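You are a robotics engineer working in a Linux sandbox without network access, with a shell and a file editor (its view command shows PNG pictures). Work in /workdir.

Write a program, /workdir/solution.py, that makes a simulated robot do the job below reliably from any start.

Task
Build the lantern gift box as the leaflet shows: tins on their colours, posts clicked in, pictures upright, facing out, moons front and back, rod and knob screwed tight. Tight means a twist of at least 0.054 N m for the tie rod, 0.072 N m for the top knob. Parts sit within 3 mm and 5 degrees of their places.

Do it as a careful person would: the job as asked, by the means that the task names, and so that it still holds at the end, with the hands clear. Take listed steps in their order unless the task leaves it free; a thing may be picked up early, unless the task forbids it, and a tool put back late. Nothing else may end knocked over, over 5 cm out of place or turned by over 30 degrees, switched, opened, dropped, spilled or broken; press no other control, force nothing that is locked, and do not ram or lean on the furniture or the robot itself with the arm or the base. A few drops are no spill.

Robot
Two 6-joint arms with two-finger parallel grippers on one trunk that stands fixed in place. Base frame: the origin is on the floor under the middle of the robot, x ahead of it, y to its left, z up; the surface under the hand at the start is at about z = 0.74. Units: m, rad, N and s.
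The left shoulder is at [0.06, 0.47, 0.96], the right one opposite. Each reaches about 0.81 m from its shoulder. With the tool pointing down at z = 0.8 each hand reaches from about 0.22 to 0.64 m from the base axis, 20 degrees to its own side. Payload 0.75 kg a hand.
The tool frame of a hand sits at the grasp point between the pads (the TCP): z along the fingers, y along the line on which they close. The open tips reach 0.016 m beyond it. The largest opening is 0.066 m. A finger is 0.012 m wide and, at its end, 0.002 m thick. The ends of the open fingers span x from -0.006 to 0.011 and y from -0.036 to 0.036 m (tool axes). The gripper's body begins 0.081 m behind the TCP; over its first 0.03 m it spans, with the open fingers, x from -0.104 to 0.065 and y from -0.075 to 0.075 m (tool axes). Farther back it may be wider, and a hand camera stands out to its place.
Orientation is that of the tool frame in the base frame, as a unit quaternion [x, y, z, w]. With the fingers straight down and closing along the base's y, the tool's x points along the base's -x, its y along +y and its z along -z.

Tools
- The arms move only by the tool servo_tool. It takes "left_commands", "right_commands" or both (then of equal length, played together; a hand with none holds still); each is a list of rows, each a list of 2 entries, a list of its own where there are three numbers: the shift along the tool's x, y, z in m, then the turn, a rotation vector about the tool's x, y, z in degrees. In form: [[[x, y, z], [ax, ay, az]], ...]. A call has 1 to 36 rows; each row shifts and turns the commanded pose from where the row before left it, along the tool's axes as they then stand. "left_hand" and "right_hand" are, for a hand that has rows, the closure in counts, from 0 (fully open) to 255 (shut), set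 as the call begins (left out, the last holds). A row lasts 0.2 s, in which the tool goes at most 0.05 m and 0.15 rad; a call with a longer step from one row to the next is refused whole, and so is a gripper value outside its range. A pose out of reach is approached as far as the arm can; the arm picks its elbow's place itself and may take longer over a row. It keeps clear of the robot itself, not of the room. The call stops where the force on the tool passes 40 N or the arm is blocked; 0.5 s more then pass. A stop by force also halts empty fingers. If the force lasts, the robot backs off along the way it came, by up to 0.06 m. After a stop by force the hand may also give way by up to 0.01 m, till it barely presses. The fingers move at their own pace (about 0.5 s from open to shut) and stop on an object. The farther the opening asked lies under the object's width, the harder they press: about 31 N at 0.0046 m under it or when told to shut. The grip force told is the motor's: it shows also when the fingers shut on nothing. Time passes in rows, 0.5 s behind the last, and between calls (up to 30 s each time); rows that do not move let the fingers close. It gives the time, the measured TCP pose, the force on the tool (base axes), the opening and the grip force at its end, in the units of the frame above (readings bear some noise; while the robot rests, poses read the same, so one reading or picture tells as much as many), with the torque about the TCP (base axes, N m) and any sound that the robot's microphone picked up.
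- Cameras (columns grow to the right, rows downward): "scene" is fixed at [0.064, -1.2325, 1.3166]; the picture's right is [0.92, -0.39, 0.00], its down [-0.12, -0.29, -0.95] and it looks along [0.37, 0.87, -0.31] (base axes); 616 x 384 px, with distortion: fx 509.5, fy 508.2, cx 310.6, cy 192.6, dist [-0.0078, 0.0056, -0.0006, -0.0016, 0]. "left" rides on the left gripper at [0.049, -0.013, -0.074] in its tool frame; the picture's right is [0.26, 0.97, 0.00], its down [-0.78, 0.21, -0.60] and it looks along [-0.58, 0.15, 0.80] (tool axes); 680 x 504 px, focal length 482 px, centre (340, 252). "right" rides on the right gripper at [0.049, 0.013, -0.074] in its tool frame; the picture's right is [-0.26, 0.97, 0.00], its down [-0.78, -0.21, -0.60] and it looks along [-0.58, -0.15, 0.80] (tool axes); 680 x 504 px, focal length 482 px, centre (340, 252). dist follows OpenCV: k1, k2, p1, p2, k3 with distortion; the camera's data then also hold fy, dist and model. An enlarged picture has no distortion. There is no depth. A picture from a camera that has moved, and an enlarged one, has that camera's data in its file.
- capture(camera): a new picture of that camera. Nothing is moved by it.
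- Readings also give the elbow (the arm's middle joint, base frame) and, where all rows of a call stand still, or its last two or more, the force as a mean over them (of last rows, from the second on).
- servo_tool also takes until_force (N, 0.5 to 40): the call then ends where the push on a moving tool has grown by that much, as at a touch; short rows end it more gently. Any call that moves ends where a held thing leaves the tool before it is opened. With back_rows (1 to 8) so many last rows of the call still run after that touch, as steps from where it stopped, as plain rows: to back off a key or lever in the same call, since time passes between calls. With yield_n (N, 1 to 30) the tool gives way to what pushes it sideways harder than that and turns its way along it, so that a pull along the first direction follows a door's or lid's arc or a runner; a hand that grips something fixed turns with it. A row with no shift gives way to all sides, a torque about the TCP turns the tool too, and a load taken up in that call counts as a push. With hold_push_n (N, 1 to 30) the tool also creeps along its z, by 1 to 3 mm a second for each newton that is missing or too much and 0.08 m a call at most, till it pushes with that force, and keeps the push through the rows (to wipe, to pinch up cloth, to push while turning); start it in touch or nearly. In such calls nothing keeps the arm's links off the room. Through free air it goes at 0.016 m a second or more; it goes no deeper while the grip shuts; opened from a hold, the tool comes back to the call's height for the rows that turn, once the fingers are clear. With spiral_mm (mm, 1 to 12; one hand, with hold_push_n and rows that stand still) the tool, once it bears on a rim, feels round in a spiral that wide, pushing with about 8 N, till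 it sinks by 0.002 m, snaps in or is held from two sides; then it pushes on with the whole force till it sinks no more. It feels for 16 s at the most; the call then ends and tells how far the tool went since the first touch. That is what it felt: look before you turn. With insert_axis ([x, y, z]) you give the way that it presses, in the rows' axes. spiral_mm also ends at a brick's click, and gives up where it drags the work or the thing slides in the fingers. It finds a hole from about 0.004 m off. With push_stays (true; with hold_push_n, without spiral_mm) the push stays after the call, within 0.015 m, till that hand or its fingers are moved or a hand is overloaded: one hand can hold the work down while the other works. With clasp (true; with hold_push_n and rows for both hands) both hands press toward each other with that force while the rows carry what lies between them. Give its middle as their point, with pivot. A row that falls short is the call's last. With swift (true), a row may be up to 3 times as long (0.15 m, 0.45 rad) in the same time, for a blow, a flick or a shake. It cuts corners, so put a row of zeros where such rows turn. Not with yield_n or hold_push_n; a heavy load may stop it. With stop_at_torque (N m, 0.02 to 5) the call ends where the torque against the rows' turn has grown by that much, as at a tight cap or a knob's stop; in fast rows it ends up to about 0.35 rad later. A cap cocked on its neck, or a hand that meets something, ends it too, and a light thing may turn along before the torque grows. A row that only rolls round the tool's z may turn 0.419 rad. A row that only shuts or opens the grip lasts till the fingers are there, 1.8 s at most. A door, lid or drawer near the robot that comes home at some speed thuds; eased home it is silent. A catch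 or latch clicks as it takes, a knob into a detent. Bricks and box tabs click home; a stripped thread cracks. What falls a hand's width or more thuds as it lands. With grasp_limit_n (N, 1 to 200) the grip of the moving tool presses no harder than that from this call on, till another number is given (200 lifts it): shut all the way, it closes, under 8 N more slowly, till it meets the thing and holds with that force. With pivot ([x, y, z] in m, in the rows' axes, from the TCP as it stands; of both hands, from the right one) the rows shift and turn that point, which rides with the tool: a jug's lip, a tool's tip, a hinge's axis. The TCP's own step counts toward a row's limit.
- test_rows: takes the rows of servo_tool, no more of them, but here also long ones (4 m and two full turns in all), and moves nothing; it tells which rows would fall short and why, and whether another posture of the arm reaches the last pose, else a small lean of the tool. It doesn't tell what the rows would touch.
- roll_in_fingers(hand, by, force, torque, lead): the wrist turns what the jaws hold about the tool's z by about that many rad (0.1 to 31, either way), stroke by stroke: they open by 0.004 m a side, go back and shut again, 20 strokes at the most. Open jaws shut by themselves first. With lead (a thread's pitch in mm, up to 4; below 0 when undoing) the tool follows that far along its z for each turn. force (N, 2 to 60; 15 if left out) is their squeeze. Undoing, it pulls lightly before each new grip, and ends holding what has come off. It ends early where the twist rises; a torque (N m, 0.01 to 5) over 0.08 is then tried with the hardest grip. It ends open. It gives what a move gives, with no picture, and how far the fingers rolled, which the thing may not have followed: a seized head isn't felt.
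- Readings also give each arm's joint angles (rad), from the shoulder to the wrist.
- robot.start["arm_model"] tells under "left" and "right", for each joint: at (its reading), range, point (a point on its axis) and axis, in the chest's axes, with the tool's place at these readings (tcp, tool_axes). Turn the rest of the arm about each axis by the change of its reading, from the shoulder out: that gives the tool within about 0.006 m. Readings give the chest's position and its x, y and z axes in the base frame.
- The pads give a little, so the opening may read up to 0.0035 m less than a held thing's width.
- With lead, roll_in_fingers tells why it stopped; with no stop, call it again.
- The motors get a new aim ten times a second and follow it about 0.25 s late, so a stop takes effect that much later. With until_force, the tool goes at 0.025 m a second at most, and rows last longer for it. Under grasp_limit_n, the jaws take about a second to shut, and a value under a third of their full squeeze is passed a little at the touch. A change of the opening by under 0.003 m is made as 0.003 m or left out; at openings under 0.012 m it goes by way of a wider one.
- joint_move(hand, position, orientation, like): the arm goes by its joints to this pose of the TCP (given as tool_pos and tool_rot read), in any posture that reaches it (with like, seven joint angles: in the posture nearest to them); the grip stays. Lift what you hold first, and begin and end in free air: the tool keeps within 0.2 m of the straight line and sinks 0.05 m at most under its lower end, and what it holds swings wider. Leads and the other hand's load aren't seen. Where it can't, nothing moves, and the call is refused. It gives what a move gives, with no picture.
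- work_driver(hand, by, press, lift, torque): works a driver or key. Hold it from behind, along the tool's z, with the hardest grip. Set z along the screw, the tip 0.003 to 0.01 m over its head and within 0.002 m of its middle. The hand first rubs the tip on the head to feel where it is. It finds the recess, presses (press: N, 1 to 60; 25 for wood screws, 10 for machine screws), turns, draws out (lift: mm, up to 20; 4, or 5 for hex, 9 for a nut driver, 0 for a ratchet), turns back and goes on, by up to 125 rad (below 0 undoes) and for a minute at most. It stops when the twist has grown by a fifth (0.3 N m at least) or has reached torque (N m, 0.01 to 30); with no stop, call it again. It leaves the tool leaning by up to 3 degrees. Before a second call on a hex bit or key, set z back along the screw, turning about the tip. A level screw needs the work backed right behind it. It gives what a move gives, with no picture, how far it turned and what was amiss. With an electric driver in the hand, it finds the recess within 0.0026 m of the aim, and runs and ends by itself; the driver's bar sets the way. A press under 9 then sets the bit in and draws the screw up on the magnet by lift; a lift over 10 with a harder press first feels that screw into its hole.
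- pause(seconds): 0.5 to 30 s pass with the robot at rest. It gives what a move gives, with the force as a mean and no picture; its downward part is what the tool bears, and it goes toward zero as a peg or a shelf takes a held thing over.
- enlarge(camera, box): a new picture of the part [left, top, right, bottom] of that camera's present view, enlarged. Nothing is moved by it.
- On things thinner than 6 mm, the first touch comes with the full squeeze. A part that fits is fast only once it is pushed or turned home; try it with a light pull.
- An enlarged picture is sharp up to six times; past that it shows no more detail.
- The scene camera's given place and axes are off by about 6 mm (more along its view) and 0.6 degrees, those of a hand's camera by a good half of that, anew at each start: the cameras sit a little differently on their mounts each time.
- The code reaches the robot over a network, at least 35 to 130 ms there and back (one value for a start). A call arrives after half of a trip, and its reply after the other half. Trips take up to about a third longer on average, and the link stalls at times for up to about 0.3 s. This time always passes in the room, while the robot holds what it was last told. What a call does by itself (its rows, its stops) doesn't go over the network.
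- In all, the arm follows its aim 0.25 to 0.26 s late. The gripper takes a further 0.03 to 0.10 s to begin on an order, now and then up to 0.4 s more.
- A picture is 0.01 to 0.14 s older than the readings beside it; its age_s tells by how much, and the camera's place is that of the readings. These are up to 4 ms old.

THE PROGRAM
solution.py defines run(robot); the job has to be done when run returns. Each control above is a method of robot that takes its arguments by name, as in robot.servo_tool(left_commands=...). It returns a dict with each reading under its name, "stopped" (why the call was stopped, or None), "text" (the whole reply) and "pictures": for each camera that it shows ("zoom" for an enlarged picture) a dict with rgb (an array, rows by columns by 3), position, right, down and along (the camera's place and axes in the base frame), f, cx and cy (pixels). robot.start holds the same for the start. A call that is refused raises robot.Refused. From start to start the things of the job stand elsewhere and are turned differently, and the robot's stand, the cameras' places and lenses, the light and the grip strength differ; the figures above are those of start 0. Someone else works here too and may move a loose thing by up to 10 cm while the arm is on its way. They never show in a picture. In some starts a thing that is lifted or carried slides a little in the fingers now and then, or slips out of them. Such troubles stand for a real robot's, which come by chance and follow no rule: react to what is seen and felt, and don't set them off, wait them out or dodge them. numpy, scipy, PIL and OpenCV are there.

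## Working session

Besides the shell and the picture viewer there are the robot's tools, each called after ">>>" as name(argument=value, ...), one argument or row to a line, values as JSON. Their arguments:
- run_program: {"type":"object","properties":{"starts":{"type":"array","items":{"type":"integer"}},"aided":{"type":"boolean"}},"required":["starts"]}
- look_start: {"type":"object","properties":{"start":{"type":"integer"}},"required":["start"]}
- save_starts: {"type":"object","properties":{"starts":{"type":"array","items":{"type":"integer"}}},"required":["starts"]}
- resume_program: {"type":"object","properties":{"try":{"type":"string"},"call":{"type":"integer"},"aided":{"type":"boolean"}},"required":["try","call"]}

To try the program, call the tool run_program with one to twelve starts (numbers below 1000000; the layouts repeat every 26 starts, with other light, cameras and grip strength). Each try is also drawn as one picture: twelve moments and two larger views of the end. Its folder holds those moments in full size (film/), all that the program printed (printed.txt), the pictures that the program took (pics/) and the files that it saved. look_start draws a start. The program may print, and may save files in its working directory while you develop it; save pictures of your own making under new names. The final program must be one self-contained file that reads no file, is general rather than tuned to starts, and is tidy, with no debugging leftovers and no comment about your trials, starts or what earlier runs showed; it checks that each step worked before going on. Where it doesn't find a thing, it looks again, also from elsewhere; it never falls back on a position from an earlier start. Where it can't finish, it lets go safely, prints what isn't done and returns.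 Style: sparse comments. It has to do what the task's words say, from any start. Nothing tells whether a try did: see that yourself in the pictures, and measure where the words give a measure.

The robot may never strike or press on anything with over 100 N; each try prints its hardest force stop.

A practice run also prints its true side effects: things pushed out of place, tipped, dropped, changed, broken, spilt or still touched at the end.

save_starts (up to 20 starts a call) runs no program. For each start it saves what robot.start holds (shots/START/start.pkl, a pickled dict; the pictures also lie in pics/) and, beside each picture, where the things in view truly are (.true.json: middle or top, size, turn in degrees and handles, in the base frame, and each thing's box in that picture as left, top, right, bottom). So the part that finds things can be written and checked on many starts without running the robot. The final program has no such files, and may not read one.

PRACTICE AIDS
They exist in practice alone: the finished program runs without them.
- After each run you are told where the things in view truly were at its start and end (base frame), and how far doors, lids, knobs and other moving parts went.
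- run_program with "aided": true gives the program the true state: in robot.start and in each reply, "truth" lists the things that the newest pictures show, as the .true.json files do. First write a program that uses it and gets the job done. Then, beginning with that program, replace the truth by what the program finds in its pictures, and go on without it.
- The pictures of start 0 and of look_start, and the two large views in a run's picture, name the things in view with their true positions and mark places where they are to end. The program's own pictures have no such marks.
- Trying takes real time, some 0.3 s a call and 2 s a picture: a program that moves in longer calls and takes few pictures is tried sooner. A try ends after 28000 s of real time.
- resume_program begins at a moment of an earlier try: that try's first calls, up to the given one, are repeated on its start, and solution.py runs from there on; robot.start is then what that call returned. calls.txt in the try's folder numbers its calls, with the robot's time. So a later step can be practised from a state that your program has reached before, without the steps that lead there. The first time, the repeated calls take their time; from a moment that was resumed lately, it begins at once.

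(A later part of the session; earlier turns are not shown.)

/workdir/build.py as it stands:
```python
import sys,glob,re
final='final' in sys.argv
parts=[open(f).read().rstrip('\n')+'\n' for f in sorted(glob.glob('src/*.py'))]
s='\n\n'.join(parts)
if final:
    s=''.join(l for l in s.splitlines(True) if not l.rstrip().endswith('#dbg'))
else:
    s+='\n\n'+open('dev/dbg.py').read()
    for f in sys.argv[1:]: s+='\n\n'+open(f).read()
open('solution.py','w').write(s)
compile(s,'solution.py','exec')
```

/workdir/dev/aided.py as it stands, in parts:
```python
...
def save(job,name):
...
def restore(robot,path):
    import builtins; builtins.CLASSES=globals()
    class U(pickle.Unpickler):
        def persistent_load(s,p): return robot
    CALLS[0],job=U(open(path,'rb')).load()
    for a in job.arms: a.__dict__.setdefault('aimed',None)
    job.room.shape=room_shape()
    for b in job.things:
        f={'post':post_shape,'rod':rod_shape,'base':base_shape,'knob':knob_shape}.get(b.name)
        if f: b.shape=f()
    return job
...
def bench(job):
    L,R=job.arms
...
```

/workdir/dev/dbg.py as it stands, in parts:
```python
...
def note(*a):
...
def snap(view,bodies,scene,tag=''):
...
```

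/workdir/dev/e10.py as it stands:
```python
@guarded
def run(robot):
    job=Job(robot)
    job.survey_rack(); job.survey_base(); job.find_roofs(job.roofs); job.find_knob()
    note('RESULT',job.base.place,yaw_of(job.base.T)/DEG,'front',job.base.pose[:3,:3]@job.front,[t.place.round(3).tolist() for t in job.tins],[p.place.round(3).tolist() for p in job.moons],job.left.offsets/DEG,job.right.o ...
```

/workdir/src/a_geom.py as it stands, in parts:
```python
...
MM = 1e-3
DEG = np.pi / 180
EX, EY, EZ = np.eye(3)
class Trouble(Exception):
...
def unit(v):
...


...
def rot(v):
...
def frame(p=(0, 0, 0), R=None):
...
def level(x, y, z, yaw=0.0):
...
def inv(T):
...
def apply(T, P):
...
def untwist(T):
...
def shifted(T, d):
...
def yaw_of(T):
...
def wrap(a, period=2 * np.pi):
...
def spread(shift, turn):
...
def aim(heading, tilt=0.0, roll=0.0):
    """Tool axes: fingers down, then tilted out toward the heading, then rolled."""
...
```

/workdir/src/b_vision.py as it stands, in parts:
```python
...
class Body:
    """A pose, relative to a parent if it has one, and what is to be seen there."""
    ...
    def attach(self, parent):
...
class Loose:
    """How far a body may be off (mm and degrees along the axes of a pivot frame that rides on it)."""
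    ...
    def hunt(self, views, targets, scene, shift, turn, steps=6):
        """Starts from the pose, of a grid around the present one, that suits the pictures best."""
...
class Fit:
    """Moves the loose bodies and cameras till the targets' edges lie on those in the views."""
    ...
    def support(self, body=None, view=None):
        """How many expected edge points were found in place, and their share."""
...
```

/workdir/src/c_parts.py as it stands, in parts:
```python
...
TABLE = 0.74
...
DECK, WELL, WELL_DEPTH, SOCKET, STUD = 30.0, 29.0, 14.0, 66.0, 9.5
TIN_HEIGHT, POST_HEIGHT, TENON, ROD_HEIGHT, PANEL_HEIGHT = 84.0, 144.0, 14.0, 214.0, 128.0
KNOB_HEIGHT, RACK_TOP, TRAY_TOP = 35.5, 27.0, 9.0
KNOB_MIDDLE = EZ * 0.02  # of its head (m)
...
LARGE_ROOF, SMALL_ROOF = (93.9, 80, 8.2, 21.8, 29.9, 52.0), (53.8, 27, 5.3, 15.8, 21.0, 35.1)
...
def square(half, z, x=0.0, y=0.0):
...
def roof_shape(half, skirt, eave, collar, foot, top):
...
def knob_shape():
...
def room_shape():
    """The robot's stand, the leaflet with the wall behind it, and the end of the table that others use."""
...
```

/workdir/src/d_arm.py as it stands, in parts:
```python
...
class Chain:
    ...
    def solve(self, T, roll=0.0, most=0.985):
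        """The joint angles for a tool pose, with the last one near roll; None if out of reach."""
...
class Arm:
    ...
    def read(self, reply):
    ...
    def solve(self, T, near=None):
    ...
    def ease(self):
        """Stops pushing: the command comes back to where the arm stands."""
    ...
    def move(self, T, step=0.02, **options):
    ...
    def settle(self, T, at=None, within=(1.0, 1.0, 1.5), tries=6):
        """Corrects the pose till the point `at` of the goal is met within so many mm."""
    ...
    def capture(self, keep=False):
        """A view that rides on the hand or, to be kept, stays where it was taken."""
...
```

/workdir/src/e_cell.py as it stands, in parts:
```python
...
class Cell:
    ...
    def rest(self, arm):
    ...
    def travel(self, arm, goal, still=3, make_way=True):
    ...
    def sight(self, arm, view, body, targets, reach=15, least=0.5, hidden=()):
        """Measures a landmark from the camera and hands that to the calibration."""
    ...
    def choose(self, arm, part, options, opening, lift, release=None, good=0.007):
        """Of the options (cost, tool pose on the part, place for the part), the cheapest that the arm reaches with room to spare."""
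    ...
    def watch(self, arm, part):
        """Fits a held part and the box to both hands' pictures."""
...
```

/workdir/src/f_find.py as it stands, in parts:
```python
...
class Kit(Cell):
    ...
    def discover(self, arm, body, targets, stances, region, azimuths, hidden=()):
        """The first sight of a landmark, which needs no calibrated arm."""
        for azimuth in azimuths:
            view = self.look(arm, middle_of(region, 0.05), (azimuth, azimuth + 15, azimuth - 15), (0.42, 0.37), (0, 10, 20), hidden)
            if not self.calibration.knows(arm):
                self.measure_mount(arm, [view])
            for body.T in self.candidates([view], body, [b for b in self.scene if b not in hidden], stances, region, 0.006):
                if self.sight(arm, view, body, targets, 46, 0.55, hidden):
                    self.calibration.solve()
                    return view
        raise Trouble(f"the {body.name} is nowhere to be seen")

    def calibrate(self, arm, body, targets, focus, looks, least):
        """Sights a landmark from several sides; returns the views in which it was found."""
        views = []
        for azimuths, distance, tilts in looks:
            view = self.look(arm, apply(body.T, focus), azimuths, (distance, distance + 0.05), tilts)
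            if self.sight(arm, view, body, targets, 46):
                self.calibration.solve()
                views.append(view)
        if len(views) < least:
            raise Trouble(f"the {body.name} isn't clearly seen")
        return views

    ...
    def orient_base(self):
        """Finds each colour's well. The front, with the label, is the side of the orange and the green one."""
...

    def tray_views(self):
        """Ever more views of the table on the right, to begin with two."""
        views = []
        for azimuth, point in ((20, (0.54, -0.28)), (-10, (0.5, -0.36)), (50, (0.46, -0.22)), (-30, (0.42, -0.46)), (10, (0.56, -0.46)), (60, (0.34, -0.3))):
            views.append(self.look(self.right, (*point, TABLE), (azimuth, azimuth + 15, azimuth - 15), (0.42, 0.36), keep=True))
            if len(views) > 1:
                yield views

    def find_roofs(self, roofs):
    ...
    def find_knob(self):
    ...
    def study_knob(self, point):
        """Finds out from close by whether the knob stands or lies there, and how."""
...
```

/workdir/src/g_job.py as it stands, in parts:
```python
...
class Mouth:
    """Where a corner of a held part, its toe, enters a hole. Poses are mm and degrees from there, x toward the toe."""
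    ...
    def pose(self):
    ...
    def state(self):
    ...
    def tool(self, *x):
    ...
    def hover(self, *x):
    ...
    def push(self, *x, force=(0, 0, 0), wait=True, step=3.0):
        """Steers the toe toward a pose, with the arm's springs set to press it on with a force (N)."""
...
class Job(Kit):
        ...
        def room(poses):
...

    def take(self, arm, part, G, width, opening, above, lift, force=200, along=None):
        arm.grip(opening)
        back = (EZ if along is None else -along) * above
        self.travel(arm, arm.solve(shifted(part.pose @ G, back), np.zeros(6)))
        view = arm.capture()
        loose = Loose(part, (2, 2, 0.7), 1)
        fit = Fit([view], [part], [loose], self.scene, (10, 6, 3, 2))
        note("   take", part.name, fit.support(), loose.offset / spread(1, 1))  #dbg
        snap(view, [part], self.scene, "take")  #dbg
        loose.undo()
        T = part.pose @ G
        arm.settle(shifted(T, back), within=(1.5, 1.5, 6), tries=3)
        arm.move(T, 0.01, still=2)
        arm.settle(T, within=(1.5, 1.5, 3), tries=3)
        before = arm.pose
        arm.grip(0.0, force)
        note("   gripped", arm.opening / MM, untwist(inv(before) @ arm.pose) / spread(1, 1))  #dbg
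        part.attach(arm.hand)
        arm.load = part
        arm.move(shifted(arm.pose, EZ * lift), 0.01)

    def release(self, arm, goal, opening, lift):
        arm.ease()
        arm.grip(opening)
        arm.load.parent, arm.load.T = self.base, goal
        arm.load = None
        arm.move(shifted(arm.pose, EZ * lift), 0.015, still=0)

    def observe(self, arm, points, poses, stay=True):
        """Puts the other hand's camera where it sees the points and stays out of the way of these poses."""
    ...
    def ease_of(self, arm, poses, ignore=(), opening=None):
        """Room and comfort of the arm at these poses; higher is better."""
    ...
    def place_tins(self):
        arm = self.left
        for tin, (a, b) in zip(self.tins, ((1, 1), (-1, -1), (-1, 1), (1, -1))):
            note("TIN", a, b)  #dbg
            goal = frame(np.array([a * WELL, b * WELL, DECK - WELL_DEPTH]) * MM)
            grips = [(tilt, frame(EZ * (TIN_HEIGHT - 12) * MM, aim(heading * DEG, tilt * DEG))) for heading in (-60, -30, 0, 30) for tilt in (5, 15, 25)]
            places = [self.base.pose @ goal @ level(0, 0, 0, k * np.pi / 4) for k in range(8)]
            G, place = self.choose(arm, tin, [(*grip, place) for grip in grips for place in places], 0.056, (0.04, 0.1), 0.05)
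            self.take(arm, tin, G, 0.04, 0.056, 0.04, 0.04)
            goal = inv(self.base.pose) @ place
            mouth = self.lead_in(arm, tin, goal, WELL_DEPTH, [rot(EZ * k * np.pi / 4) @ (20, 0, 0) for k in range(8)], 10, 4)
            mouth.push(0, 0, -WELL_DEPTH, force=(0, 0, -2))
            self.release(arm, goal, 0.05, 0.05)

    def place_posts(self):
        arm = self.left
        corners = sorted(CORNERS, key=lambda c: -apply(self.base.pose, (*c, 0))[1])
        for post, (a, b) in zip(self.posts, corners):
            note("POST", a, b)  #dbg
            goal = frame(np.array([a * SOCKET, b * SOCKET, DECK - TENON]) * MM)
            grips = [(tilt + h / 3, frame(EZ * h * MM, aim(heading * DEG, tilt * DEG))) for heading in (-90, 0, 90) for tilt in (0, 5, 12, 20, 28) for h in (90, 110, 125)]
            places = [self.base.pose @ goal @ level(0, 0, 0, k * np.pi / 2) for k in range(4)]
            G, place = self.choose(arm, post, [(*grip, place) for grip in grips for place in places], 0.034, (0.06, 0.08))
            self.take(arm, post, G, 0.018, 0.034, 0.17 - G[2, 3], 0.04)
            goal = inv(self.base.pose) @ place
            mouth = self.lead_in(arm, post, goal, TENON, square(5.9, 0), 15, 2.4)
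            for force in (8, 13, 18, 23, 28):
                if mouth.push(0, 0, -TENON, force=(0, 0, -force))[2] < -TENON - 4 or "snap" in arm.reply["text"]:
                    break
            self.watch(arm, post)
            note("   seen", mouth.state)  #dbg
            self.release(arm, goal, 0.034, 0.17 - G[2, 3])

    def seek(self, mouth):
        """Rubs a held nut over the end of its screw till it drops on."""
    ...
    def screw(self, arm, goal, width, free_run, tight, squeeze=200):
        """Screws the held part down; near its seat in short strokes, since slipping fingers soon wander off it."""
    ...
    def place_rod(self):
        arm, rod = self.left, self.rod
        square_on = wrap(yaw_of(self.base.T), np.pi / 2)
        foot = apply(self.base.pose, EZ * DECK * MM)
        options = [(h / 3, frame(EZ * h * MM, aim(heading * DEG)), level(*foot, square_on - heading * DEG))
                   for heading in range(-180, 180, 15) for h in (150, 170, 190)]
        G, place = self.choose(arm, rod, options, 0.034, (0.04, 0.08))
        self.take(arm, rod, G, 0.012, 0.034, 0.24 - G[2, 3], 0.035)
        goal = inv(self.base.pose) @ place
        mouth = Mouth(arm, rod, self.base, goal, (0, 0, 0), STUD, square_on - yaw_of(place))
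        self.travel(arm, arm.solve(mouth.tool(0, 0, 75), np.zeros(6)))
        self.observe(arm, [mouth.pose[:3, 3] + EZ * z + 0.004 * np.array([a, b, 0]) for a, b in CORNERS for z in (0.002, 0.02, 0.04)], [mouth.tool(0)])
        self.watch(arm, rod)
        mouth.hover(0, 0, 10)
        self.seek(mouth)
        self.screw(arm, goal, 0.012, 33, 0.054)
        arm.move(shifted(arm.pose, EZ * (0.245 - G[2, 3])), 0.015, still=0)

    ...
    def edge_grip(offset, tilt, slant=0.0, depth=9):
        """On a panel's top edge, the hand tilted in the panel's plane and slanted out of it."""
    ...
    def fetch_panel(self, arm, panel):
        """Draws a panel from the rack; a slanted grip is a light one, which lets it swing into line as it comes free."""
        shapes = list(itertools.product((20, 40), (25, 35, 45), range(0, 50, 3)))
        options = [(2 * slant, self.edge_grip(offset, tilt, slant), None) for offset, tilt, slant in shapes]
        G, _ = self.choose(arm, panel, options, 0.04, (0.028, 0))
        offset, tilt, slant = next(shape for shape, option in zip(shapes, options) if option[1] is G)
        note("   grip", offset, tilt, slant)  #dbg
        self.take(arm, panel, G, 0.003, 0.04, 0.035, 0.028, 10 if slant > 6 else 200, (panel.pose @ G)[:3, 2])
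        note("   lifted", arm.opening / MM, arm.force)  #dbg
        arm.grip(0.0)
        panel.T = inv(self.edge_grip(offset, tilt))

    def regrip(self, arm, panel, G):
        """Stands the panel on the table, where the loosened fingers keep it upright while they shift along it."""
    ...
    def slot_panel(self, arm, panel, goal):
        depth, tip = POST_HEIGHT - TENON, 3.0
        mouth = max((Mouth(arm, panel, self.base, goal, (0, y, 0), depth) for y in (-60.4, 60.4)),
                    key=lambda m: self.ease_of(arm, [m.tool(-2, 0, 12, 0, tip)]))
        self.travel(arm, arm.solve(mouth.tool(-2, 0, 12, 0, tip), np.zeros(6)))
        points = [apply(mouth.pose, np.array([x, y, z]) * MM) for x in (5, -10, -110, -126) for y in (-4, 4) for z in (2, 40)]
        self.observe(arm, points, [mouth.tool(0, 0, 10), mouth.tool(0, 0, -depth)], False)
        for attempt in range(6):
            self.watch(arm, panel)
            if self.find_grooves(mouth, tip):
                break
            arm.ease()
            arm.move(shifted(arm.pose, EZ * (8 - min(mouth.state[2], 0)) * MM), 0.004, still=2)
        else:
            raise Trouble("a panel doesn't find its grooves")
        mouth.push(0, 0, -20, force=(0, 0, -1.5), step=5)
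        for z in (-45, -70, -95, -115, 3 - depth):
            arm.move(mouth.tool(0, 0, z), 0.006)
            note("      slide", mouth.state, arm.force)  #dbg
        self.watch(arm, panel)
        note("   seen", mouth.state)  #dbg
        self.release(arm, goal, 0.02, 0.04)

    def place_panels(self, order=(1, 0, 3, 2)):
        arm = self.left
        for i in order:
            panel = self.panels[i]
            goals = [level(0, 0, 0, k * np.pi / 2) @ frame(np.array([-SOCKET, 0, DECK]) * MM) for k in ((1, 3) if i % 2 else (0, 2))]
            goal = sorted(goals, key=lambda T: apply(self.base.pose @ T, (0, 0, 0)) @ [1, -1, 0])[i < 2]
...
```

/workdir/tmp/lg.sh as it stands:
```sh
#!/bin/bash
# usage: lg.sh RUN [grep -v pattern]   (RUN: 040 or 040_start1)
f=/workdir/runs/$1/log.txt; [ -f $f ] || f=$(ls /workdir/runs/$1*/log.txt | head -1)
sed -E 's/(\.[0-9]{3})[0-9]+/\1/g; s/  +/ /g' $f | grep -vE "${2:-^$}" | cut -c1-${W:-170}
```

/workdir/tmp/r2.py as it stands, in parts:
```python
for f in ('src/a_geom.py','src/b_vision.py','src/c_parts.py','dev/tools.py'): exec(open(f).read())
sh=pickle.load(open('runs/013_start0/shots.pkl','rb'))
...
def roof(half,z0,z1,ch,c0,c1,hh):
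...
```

View /workdir/tmp/m.png

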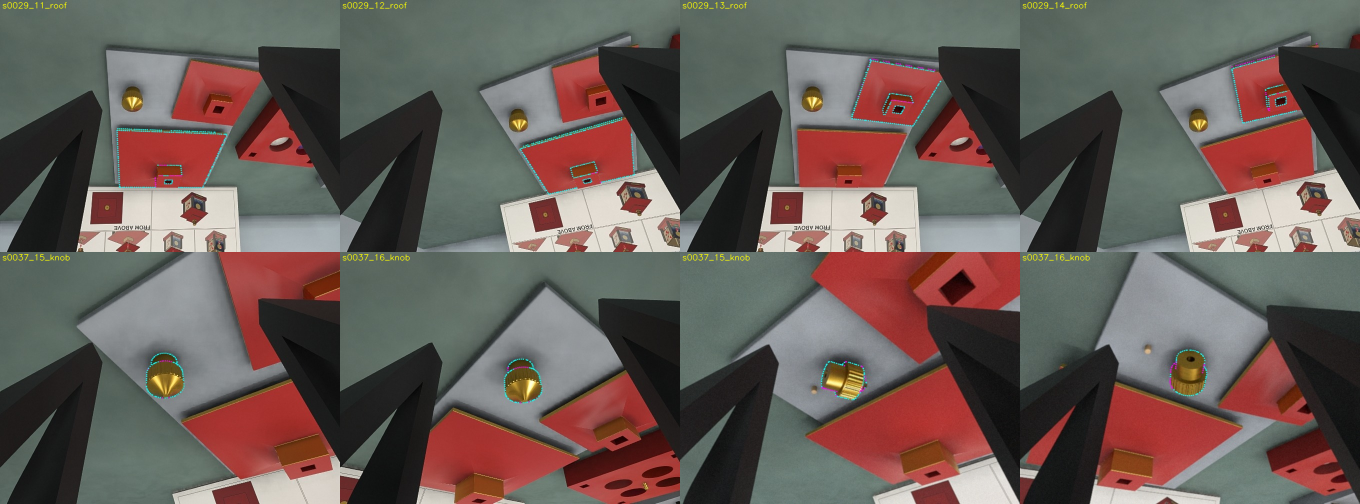

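```bash
cd /workdir && python - <<'E'
def sub(f,a,b,n=1):
    s=open(f).read(); assert s.count(a)>=1,(f,a); open(f,'w').write(s.replace(a,b,n))
J='src/g_job.py'
sub('src/f_find.py','''        self.calibration.solve()
        self.orient_base()
''','''        self.calibration.solve()
        self.orient_base()
        self.rest(arm)
        self.calibrate(self.left, base, [base], EZ * DECK * MM, [((-70, -55), 0.32, (15, 25)), ((-95, -85), 0.34, (25, 35, 15))], 1)
        self.rest(self.left)
''')
sub('src/f_find.py','if self.sight(arm, view, body, targets, 46):','if self.sight(arm, view, body, targets, 60):')
sub('src/f_find.py','''    def tray_views(self):''','''    def confirm(self, arm, part):
        """Whether the part is where it is thought to be, or within a few millimetres; if so, it is measured anew."""
        view, before = arm.capture(), part.T
        Loose(part, 1, 1).hunt([view], [part], self.scene, (6, 6, 0), 0, 4)
        fit = Fit([view], [part], [Loose(part, (2, 2, 0.7), (0.5, 0.5, 1.5))], self.scene, (10, 6, 3, 2))
        (hits, share), change = fit.support(), untwist(inv(before) @ part.T)
        note("   confirm", part.name, fit.support(), change / spread(1, 1))  #dbg
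        snap(view, [part], self.scene, "take")  #dbg
        found = hits > 25 and share > 0.5
        if not found or part.parent is self.rack:
            part.T = before
        return found

    def tray_views(self):''')
s=open(J).read()
i=s.index('    def take('); j=s.index('    def release(')
s=s[:i]+'''    def bench(self):
        """Measures the base at the bench with both arms."""
        for arm, side in ((self.right, 1), (self.left, -1)):
            looks = [((70 * side,), 0.28, (15,)), ((130 * side, 120 * side), 0.28, (10,))]
            self.calibrate(arm, self.base, [self.base], EZ * DECK * MM, looks, 1)
            if arm is self.right:
                self.rest(arm)

    def take(self, arm, part, options, width, opening, lifts, release=None, axial=False):
        """Picks a part up by the best of the options; gives the grip and the place that go with it."""
        G, place = self.choose(arm, part, options, opening, lifts, release)
        T = part.pose @ G
        back = (-T[:3, 2] if axial else EZ) * (apply(part.pose, part.shape.skin)[:, 2].max() - T[2, 3] + 0.026)
        arm.grip(opening)
        self.travel(arm, arm.solve(shifted(T, back), np.zeros(6)))
        if not self.confirm(arm, part):
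            raise Trouble(f"the {part.name} isn't there")
        T = part.pose @ G
        arm.settle(shifted(T, back), within=(1.5, 1.5, 6), tries=3)
        arm.move(T, 0.01, still=2)
        arm.settle(T, within=(1.5, 1.5, 3), tries=3)
        before = arm.pose
        arm.grip(0.0, 10 if part.name == "panel" and abs(G[0, 2]) > 0.1 else 200)
        note("   gripped", arm.opening / MM, untwist(inv(before) @ arm.pose) / spread(1, 1))  #dbg
        if arm.opening < 0.4 * width:
            raise Trouble(f"the {part.name} isn't in the fingers")
        part.attach(arm.hand)
        arm.load = part
        arm.move(shifted(arm.pose, EZ * lifts[0]), 0.01)
        return G, place

'''+s[j:]
s=s.replace('''        for tin, (a, b) in zip(self.tins, ((1, 1), (-1, -1), (-1, 1), (1, -1))):
            note("TIN", a, b)  #dbg
            goal = frame(np.array([a * WELL, b * WELL, DECK - WELL_DEPTH]) * MM)
''','''        for tin, well in zip(self.tins, self.wells):
            note("TIN", well)  #dbg
            goal = frame(well)
''')
s=s.replace('''            G, place = self.choose(arm, tin, [(*grip, place) for grip in grips for place in places], 0.056, (0.04, 0.1), 0.05)
            self.take(arm, tin, G, 0.04, 0.056, 0.04, 0.04)
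''','''            G, place = self.take(arm, tin, [(*grip, place) for grip in grips for place in places], 0.04, 0.056, (0.04, 0.1), 0.05)
''')
s=s.replace('''            G, place = self.choose(arm, post, [(*grip, place) for grip in grips for place in places], 0.034, (0.06, 0.08))
            self.take(arm, post, G, 0.018, 0.034, 0.17 - G[2, 3], 0.04)
''','''            G, place = self.take(arm, post, [(*grip, place) for grip in grips for place in places], 0.018, 0.034, (0.045, 0.08))
''')
s=s.replace('''        G, place = self.choose(arm, rod, options, 0.034, (0.04, 0.08))
        self.take(arm, rod, G, 0.012, 0.034, 0.24 - G[2, 3], 0.035)
''','''        G, place = self.take(arm, rod, options, 0.012, 0.034, (0.035, 0.08))
''')
s=s.replace('''        G, _ = self.choose(arm, panel, options, 0.04, (0.028, 0))
''','''        G, _ = self.take(arm, panel, options, 0.002, 0.04, (0.028, 0), axial=True)
''').replace('''        self.take(arm, panel, G, 0.003, 0.04, 0.035, 0.028, 10 if slant > 6 else 200, (panel.pose @ G)[:3, 2])
''','')
s=s.replace('(-45, -70, -95, -115, 3 - depth)','(-45, -70, -95, -115, 5 - depth)')
i=s.index('    def place_panels(')
s=s[:i]+'''    def place_panels(self):
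        arm = self.left
        sides = [level(0, 0, 0, k * np.pi / 2) @ frame(np.array([-SOCKET, 0, DECK]) * MM) for k in range(4)]
        sides.sort(key=lambda T: apply(self.base.pose @ T, (0, 0, 0)) @ [-1, 1, 0])
        for i in (1, 0, 3, 2):
            panel = self.panels[i]
            goal = sides.pop(next(k for k, T in enumerate(sides) if (abs(T[:3, 0] @ self.front) > 0.5) == (panel in self.moons)))
            note("PANEL", i, apply(self.base.pose @ goal, (0, 0, 0)))  #dbg
            self.fetch_panel(arm, panel)
            place = self.base.pose @ goal
            grips = [self.edge_grip(offset, tilt) for offset in (-15, 0, 15) for tilt in (-35, -25, 25, 35, 45)]
            G = max(grips, key=lambda G: self.ease_of(arm, [shifted(place @ G, EZ * h) for h in (0.003, 0.145)], [panel], 0.012))
            self.regrip(arm, panel, G)
            self.slot_panel(arm, panel, goal)

    def place_roof(self, roof, size, rest):
        """Threads a roof over the rod, down to what it rests on, so many mm above the deck."""
        arm, depth = self.right, ROD_HEIGHT - rest
        _, _, eave, collar, foot, _ = size
        goal, opening = frame(EZ * (DECK + rest - eave) * MM), (2 * collar + 20) * MM
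        turns = [level(0, 0, 0, k * np.pi / 2) for k in range(4)]
        options = [(tilt, A @ frame(EZ * (foot + 17) * MM, aim(0, tilt * DEG)), self.base.pose @ goal @ B)
                   for A in turns for B in turns for tilt in range(5, 35, 5)]
        G, place = self.take(arm, roof, options, 2 * collar * MM, opening, (0.06, (depth + 25) * MM))
        goal = inv(self.base.pose) @ place
        mouth = Mouth(arm, roof, self.base, goal, (0, 0, eave), depth, 0.0)
        self.travel(arm, arm.solve(mouth.tool(0, 0, eave + 14), np.zeros(6)))
        points = [self.base.place + np.array(p) * MM for z in (DECK + 70, DECK + 135, DECK + ROD_HEIGHT + 20) for p in square(80, z)]
        self.observe(arm, points, [mouth.tool(0, 0, 20), mouth.tool(0, 0, -depth)], False)
        cross = np.array([(0, 0), (1, 0), (0, 1), (-1, 0), (0, -1)])
        for attempt in range(4):
            self.watch(arm, roof)
            mouth.hover(0, 0, 4)
            if (any(mouth.push(x, y, -5, force=(0.2 * x, 0.2 * y, -1))[2] < -3 for x, y in 3 * cross)
                    and any(mouth.push(x, y, -22, force=(0.2 * x, 0.2 * y, -1.5))[2] < -18 for x, y in 1.5 * cross)):
                break
            arm.ease()
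            arm.move(shifted(arm.pose, EZ * (8 - min(mouth.state[2], 0)) * MM), 0.004, still=2)
        else:
            raise Trouble(f"the {roof.name} doesn't go over the rod")
        rim = eave - depth
        for z in np.linspace(-22, rim + 6, int(depth / 25) + 1)[1:]:
            arm.move(mouth.tool(0, 0, z), 0.006)
            note("      slide", mouth.state, arm.force)  #dbg
        for attempt in range(3):
            self.watch(arm, roof)
            mouth.last = np.r_[mouth.state, 0, 0, 0]
            if any(mouth.push(0, 0, rim - 3, 0, 0, yaw, force=(0, 0, -1.5), step=1.5)[2] < rim - 2 for yaw in (0, 1, -1, 2, -2, 3, -3)):
                mouth.push(0, 0, -depth, force=(0, 0, -3))
            self.watch(arm, roof)
            note("   seen", mouth.state)  #dbg
            if mouth.state[2] < 2.5 - depth:
                break
            arm.ease()
            arm.move(shifted(arm.pose, EZ * 0.005), 0.004, still=2)
        else:
            raise Trouble(f"the {roof.name} doesn't settle")
        self.release(arm, goal, opening, (depth - foot + 30) * MM)

    def stand_knob(self):
        """Takes the lying knob with the hand tilted one way, and stands it on the table with the hand tilted the other."""
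        arm, knob = self.right, self.knob
        middle, axis = apply(knob.T, KNOB_MIDDLE), knob.T[:3, 2]
        side = unit(np.cross(EZ, axis))
        R = np.c_[np.cross(side, axis), side, axis]
        knob.T = frame(middle - R @ KNOB_MIDDLE, R)

        def grip(tilt, roll):
            R = aim(0, tilt * DEG, roll)
            return frame(KNOB_MIDDLE - 0.009 * R[:, 2], R)
        spots = [level(0.31, y, TABLE, yaw * DEG) for y in (-0.27, -0.35) for yaw in range(0, 360, 30)]
        options = [(0, G, spot) for G in (grip(52, 0), grip(40, np.pi)) for spot in spots]
        lying = level(0.36, -0.3, TABLE + 0.0144, -2.5) @ frame(R=rot(EY * np.pi / 2)) @ frame(-KNOB_MIDDLE)
        options += [(200, grip(90, roll), lying) for roll in (0, np.pi)]
        G, place = self.take(arm, knob, options, 0.029, 0.056, (0.05, 0.04))
        self.travel(arm, arm.solve(shifted(place, EZ * 0.02) @ inv(knob.T), np.zeros(6)))
        T = shifted(place, EZ * -0.001) @ inv(knob.T)
        arm.move(T, 0.005, still=2)
        arm.settle(T, place[:3, 3], (3, 3, 1.5), 2)
        self.release(arm, inv(self.base.pose) @ place, 0.056, 0.05)
        knob.attach(None)

    def place_knob(self):
        arm, knob = self.right, self.knob
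        self.find_knob()
        for attempt in range(4):
            if knob.T[2, 2] < 0.9:
                self.stand_knob()
                if not self.study_knob(apply(knob.T, KNOB_MIDDLE)):
                    self.find_knob()
        if knob.T[2, 2] < 0.9:
            raise Trouble("the knob won't stand")
        knob.T = frame(apply(knob.T, KNOB_MIDDLE) - KNOB_MIDDLE)
        square_on = wrap(yaw_of(self.base.T), np.pi / 2)
        foot = apply(self.base.pose, EZ * (DECK + KNOB_SEAT) * MM)
        options = [(0, frame(EZ * 0.028, aim(heading * DEG)), level(*foot, square_on - heading * DEG)) for heading in range(-180, 180, 15)]
        G, place = self.take(arm, knob, options, 0.029, 0.056, (0.04, 0.02))
        goal = inv(self.base.pose) @ place
        mouth = Mouth(arm, knob, self.base, goal, (0, 0, 0), ROD_HEIGHT - KNOB_SEAT, square_on - yaw_of(place))
        self.travel(arm, arm.solve(mouth.tool(0, 0, 12), np.zeros(6)))
        self.observe(arm, [mouth.pose[:3, 3] + np.array(p) * MM for z in (-30, -5, 20) for p in square(16, z)], [mouth.tool(0)], False)
        self.seek(mouth)
        save(self, "seek")  #dbg
        self.screw(arm, goal, 0.029, 25, 0.072, 14)
        arm.move(shifted(arm.pose, EZ * 0.03), 0.015, still=0)
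'''
open(J,'w').write(s)
sub('src/c_parts.py','KNOB_HEIGHT, RACK_TOP, TRAY_TOP = 35.5, 27.0, 9.0','KNOB_HEIGHT, KNOB_SEAT, RACK_TOP, TRAY_TOP = 35.5, 204.0, 27.0, 9.0')
sub('dev/aided.py',"    job.room.shape=room_shape()\n","""    job.room.shape=room_shape()
    job.__dict__.setdefault('knob',Body('knob',knob_shape()))
    for r,h in zip(job.roofs,(LARGE_ROOF,SMALL_ROOF)): r.shape=roof_shape(*h)
""")
open('dev/e11.py','w').write('''@guarded
def run(robot):
    job=restore(robot,'/workdir/runs/038_start0/panel2.pkl')
    job.find_roofs(job.roofs)
    job.place_roof(job.roofs[0],LARGE_ROOF,130); save(job,'large')
    job.place_roof(job.roofs[1],SMALL_ROOF,174); save(job,'small')
    job.place_knob()
''')
E
grep -n "rod_truth" src/g_job.py | cut -c1-60; python build.py dev/aided.py dev/e11.py
```

```text
243:            note("   turned", round(turned, 2), arm.torq
```

>>> resume_program(
  try="038_start0",
  call=661,
)

```text
start 0: the program ran to its end; ended at 1422 s after 96 calls; force stops 0; side effects: none; picture: runs/041_start0/film.png
truly, at the start (base frame, m): lantern base middle [0.548, -0.011, 0.76], turned -102.0 degrees; tea tin middle [0.447, 0.213, 0.799], turned -90.0 degrees; tea tin middle [0.447, 0.349, 0.799], turned -90.0 degrees; tea tin middle [0.447, 0.145, 0.799], turned -90.0 degrees; tea tin middle [0.447, 0.281, 0.799], turned -90.0 degrees; moon panel middle [0.602, 0.316, 0.815], turned -90.0 degrees; blossom panel middle [0.602, 0.18, 0.815], turned -90.0 degrees; moon panel middle [0.665, 0.316, 0.815], turned -90.0 degrees; blossom panel middle [0.665, 0.18, 0.815], turned -90.0 degrees; large roof middle [0.635, -0.305, 0.775], turned -91.0 degrees; small roof middle [0.428, -0.205, 0.766], turned 127.0 degrees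; corner post middle [0.522, 0.3, 0.825], turned -90.0 degrees; corner post middle [0.522, 0.248, 0.825], turned -90.0 degrees; corner post middle [0.522, 0.196, 0.825], turned -90.0 degrees; corner post middle [0.522, 0.144, 0.825], turned -90.0 degrees; tie rod middle [0.522, 0.352, 0.852], turned -90.0 degrees
truly, at the end (base frame, m): lantern base middle [0.286, -0.005, 0.76], turned -91.0 degrees; blossom panel middle [0.286, -0.071, 0.836], turned -1.0 degrees; moon panel middle [0.22, -0.005, 0.836], turned -91.0 degrees; large roof middle [0.286, -0.006, 0.92], turned -1.0 degrees; small roof middle [0.286, -0.006, 0.959], turned 179.0 degrees; corner post middle [0.219, -0.07, 0.83], turned 90.0 degrees; corner post middle [0.351, -0.072, 0.83], turned 88.0 degrees; corner post middle [0.221, 0.062, 0.83], turned -91.0 degrees; tie rod middle [0.286, -0.005, 0.879], turned -76.0 degrees; top knob middle [0.286, -0.005, 1.0], turned 143.0 degrees; lantern parts stand middle [0.552, 0.248, 0.753], turned -90.0 degrees
<run_path>.Trouble: the right arm can't reach there
```

```bash
cd /workdir; W=200 tmp/lg.sh 041 'push|settle|viewpoint|^ \[' | tail -70; wc -l src/*.py dev/*.py
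```

```text
[665] candidate large roof 0.83 [ 0.64 -0.31 0.75] 0
[665] roof large roof (478, 0.915) [ 0.64 -0.31 0.75] -1.103 [-0.13 0.14]
[665] candidate small roof 0.66 [ 0.43 -0.2 0.75] 40
[665] roof small roof (361, 0.833) [ 0.43 -0.21 0.75] 37.220 [0.09 0.07]
[665] choose large roof (15, 7.0, 20) pick z [ 0.17 -0.01 -0.99] at [ 0. 0. 46.9]
[668] confirm large roof (244, 0.832) [-0.01 -0.62 0.69 0.16 -0.19 0.03]
[676] gripped 43.3 [ 0.97 -0.53 -1.68 0.23 0.37 -0.05]
[682] watch large roof [(105, 0.84), (233, 0.784), (44, 0.977), (0, 0.0)] (403, 0.794) [ 2. -2. 0.] [0. 0. 0.] [-0.64 -0.08 -0.02 -0.25 0.59 -0.34] [ 0.8 0.79 0.66 0. 0.04 -0.11] doubt [1.14 0.51 0.39
[689] slide [ -0.9 0.62 -35.54 0.05 0.08 0.02] [0.3 2.4 3.4]
[690] slide [ -0.65 0.37 -54.95 0.03 0.12 0.4 ] [-0.1 0.8 1. ]
[691] slide [ -0.35 0. -69.99 -0.02 0.12 0.32] [0.7 1.2 2.1]
[693] watch large roof [(110, 0.723), (197, 0.751), (37, 0.948), (0, 0.0)] (274, 0.721) [ 0. 2. -1.33] [0. 2. 0.] [ 0.12 0.15 -2.44 -0.1 1.45 0.16] [ 0.37 -0.79 0.41 -0.07 0.02 -0.03] doubt [0.2 0.25 
[697] watch large roof [(135, 0.798), (186, 0.723), (31, 1.0), (0, 0.0)] (259, 0.688) [0. 0. 0.] [0. 2. 0.] [-0.08 -0.21 0.04 -0.11 0.49 0.03] [ 0.27 0.04 -0.31 0.01 0. 0.24] doubt [0.23 0.29 0.32]
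[697] seen [ -0.31 3.3 -83.22 0.41 0.59 -0.18]
[700] SAVED large real 153
[700] choose small roof (9, 7.0, 34) pick z [ 0.07 0.05 -1. ] at [ 0. 0. 38.]
[703] confirm small roof (243, 0.858) [ 0.26 -0.56 0.17 -0.12 0.12 -0.21]
[708] gripped 31.099 [-1.17 0.08 0.13 0.01 -0.36 -0.53]
[713] watch small roof [(142, 0.934), (205, 0.690), (22, 0.814), (0, 0.0)] (498, 0.795) [0. 0. 0.] [ 0. -4. -1.17] [-0.39 0.9 -0.71 -0.2 -0.22 -0.18] [-0.08 1.2 0.41 0. -0.02 0.76] doubt [0.34 0.28 0.
[717] slide [ -0.32 0.47 -29.47 -0.08 -0.02 0.06] [1.7 5. 2.7]
[719] watch small roof [(115, 0.815), (159, 0.517), (23, 0.851), (0, 0.0)] (370, 0.774) [0. 0. 0.] [-2. -2. 0.] [-0.32 0.09 0.38 0.28 0.03 -0.19] [ 1.45 1.86 -1.12 -0.03 0.05 0.01] doubt [0.19 0.22 0.
[723] watch small roof [(131, 0.956), (157, 0.535), (27, 1.0), (0, 0.0)] (383, 0.816) [0. 0. 0.] [0. 0. 0.] [-0.22 -0.04 0.4 0.05 -0.09 -0.1 ] [-0.44 -0.01 0.14 -0.04 0.04 0.1 ] doubt [0.14 0.2 0.16]
[723] seen [ -0.47 1.11 -39.96 0.08 -0.24 0.15]
[726] SAVED small real 179
[730] candidate knob 0.9 [ 0.49 -0.32 0.74] 0
[734] candidate knob 0.92 [ 0.48 -0.31 0.74] 0
[734] knob 152 0.763 [ 0.48 -0.32 0.77] [-0.01 -0. 1. ] [152, 75, 69, 47, 46, 41, 38, 37, 34, 34, 34, 32, 19]
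[734] choose knob (10, 7.0, 22) pick z [ 0. 0. -1.] at [ 0. 0. 28.]
[737] confirm knob (82, 0.796) [ 0.27 0.24 -0.32 -0.05 0.07 0. ]
[742] gripped 26.599 [ 0.07 -0.06 0.11 0.03 0.01 -0.03]
[747] watch knob [(42, 0.807), (47, 0.385), (25, 0.362), (0, 0.0)] (385, 0.687) [0. 0. 0.] [0. 0. 0.] [-0.38 0.12 0.33 0.07 -0.44 -0. ] [ 0.26 -0.87 -0.16 0.03 0.12 0.02] doubt [0.49 0.2 0.3 ]
[755] watch knob [(36, 0.734), (67, 0.527), (15, 0.238), (0, 0.0)] (357, 0.682) [0. 0. 0.] [0. 2. 0.] [ 0.26 0.18 -0.67 -0.05 1.3 -0. ] [ 0.3 -1.24 -0.02 0.09 0.14 -0.03] doubt [0.16 0.17 0.26]
[755] seen [-0.42 0.69 -1.99 0.18 1.65 0.17]
[755] SAVED seek real 201
[756] right servo_tool right hand out of reach, approached as far as the arm can: row 11 (row 11: joint 6 at its end (1 is at the shoulder); short by 0.001 m and 0.192 rad)
[756] turned -1.95 0.09 0.026 [] 
[757] CRASH Traceback (most recent call last):
 File "solution.py", line 1900, in run
 try: f(robot)
 ~^^^^^^^
 File "solution.py", line 1975, in run
 job.place_knob()
 ~~~~~~~~~~~~~~^^
 File "solution.py", line 1864, in place_knob
 self.screw(arm, goal, 0.029, 25, 0.072, 14)
 ~~~~~~~~~~^^^^^^^^^^^^^^^^^^^^^^^^^^^^^^^^^
 File "solution.py", line 1650, in screw
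 centre(1.3)
 ~~~~~~^^^^^
 File "solution.py", line 1631, in centre
 ~~~~~~~~~~^^^^^^^^^^^^^^^^^^^^^^^^^^^^^^^^^^^^^^^^^^^^^^^^^^^^^^^^^^^^^^^^^^^^^^^^^^^^^^^^^^^^^^^^^^^^^^^^^^^^^^^^^^^^^^^^^^^^^^^
 goal, extra = self.solve(T), 0.0
 ~~~~~~~~~~^^^
 File "solution.py", line 785, in solve
 raise Trouble(f"the {self.side} arm can't reach there")
<run_path>.Trouble: the right arm can't reach there

[757] END real 209
   112 src/a_geom.py
   413 src/b_vision.py
   134 src/c_parts.py
   295 src/d_arm.py
   237 src/e_cell.py
   197 src/f_find.py
   465 src/g_job.py
    60 dev/aided.py
    37 dev/dbg.py
    36 dev/e1.py
     5 dev/e10.py
     7 dev/e11.py
    19 dev/e2.py
    24 dev/e3.py
    11 dev/e4.py
     6 dev/e5.py
    18 dev/e6.py
    20 dev/e7.py
     6 dev/e8.py
     4 dev/e9.py
    70 dev/meas.py
    61 dev/tools.py
    70 dev/x0.py
  2307 total
```

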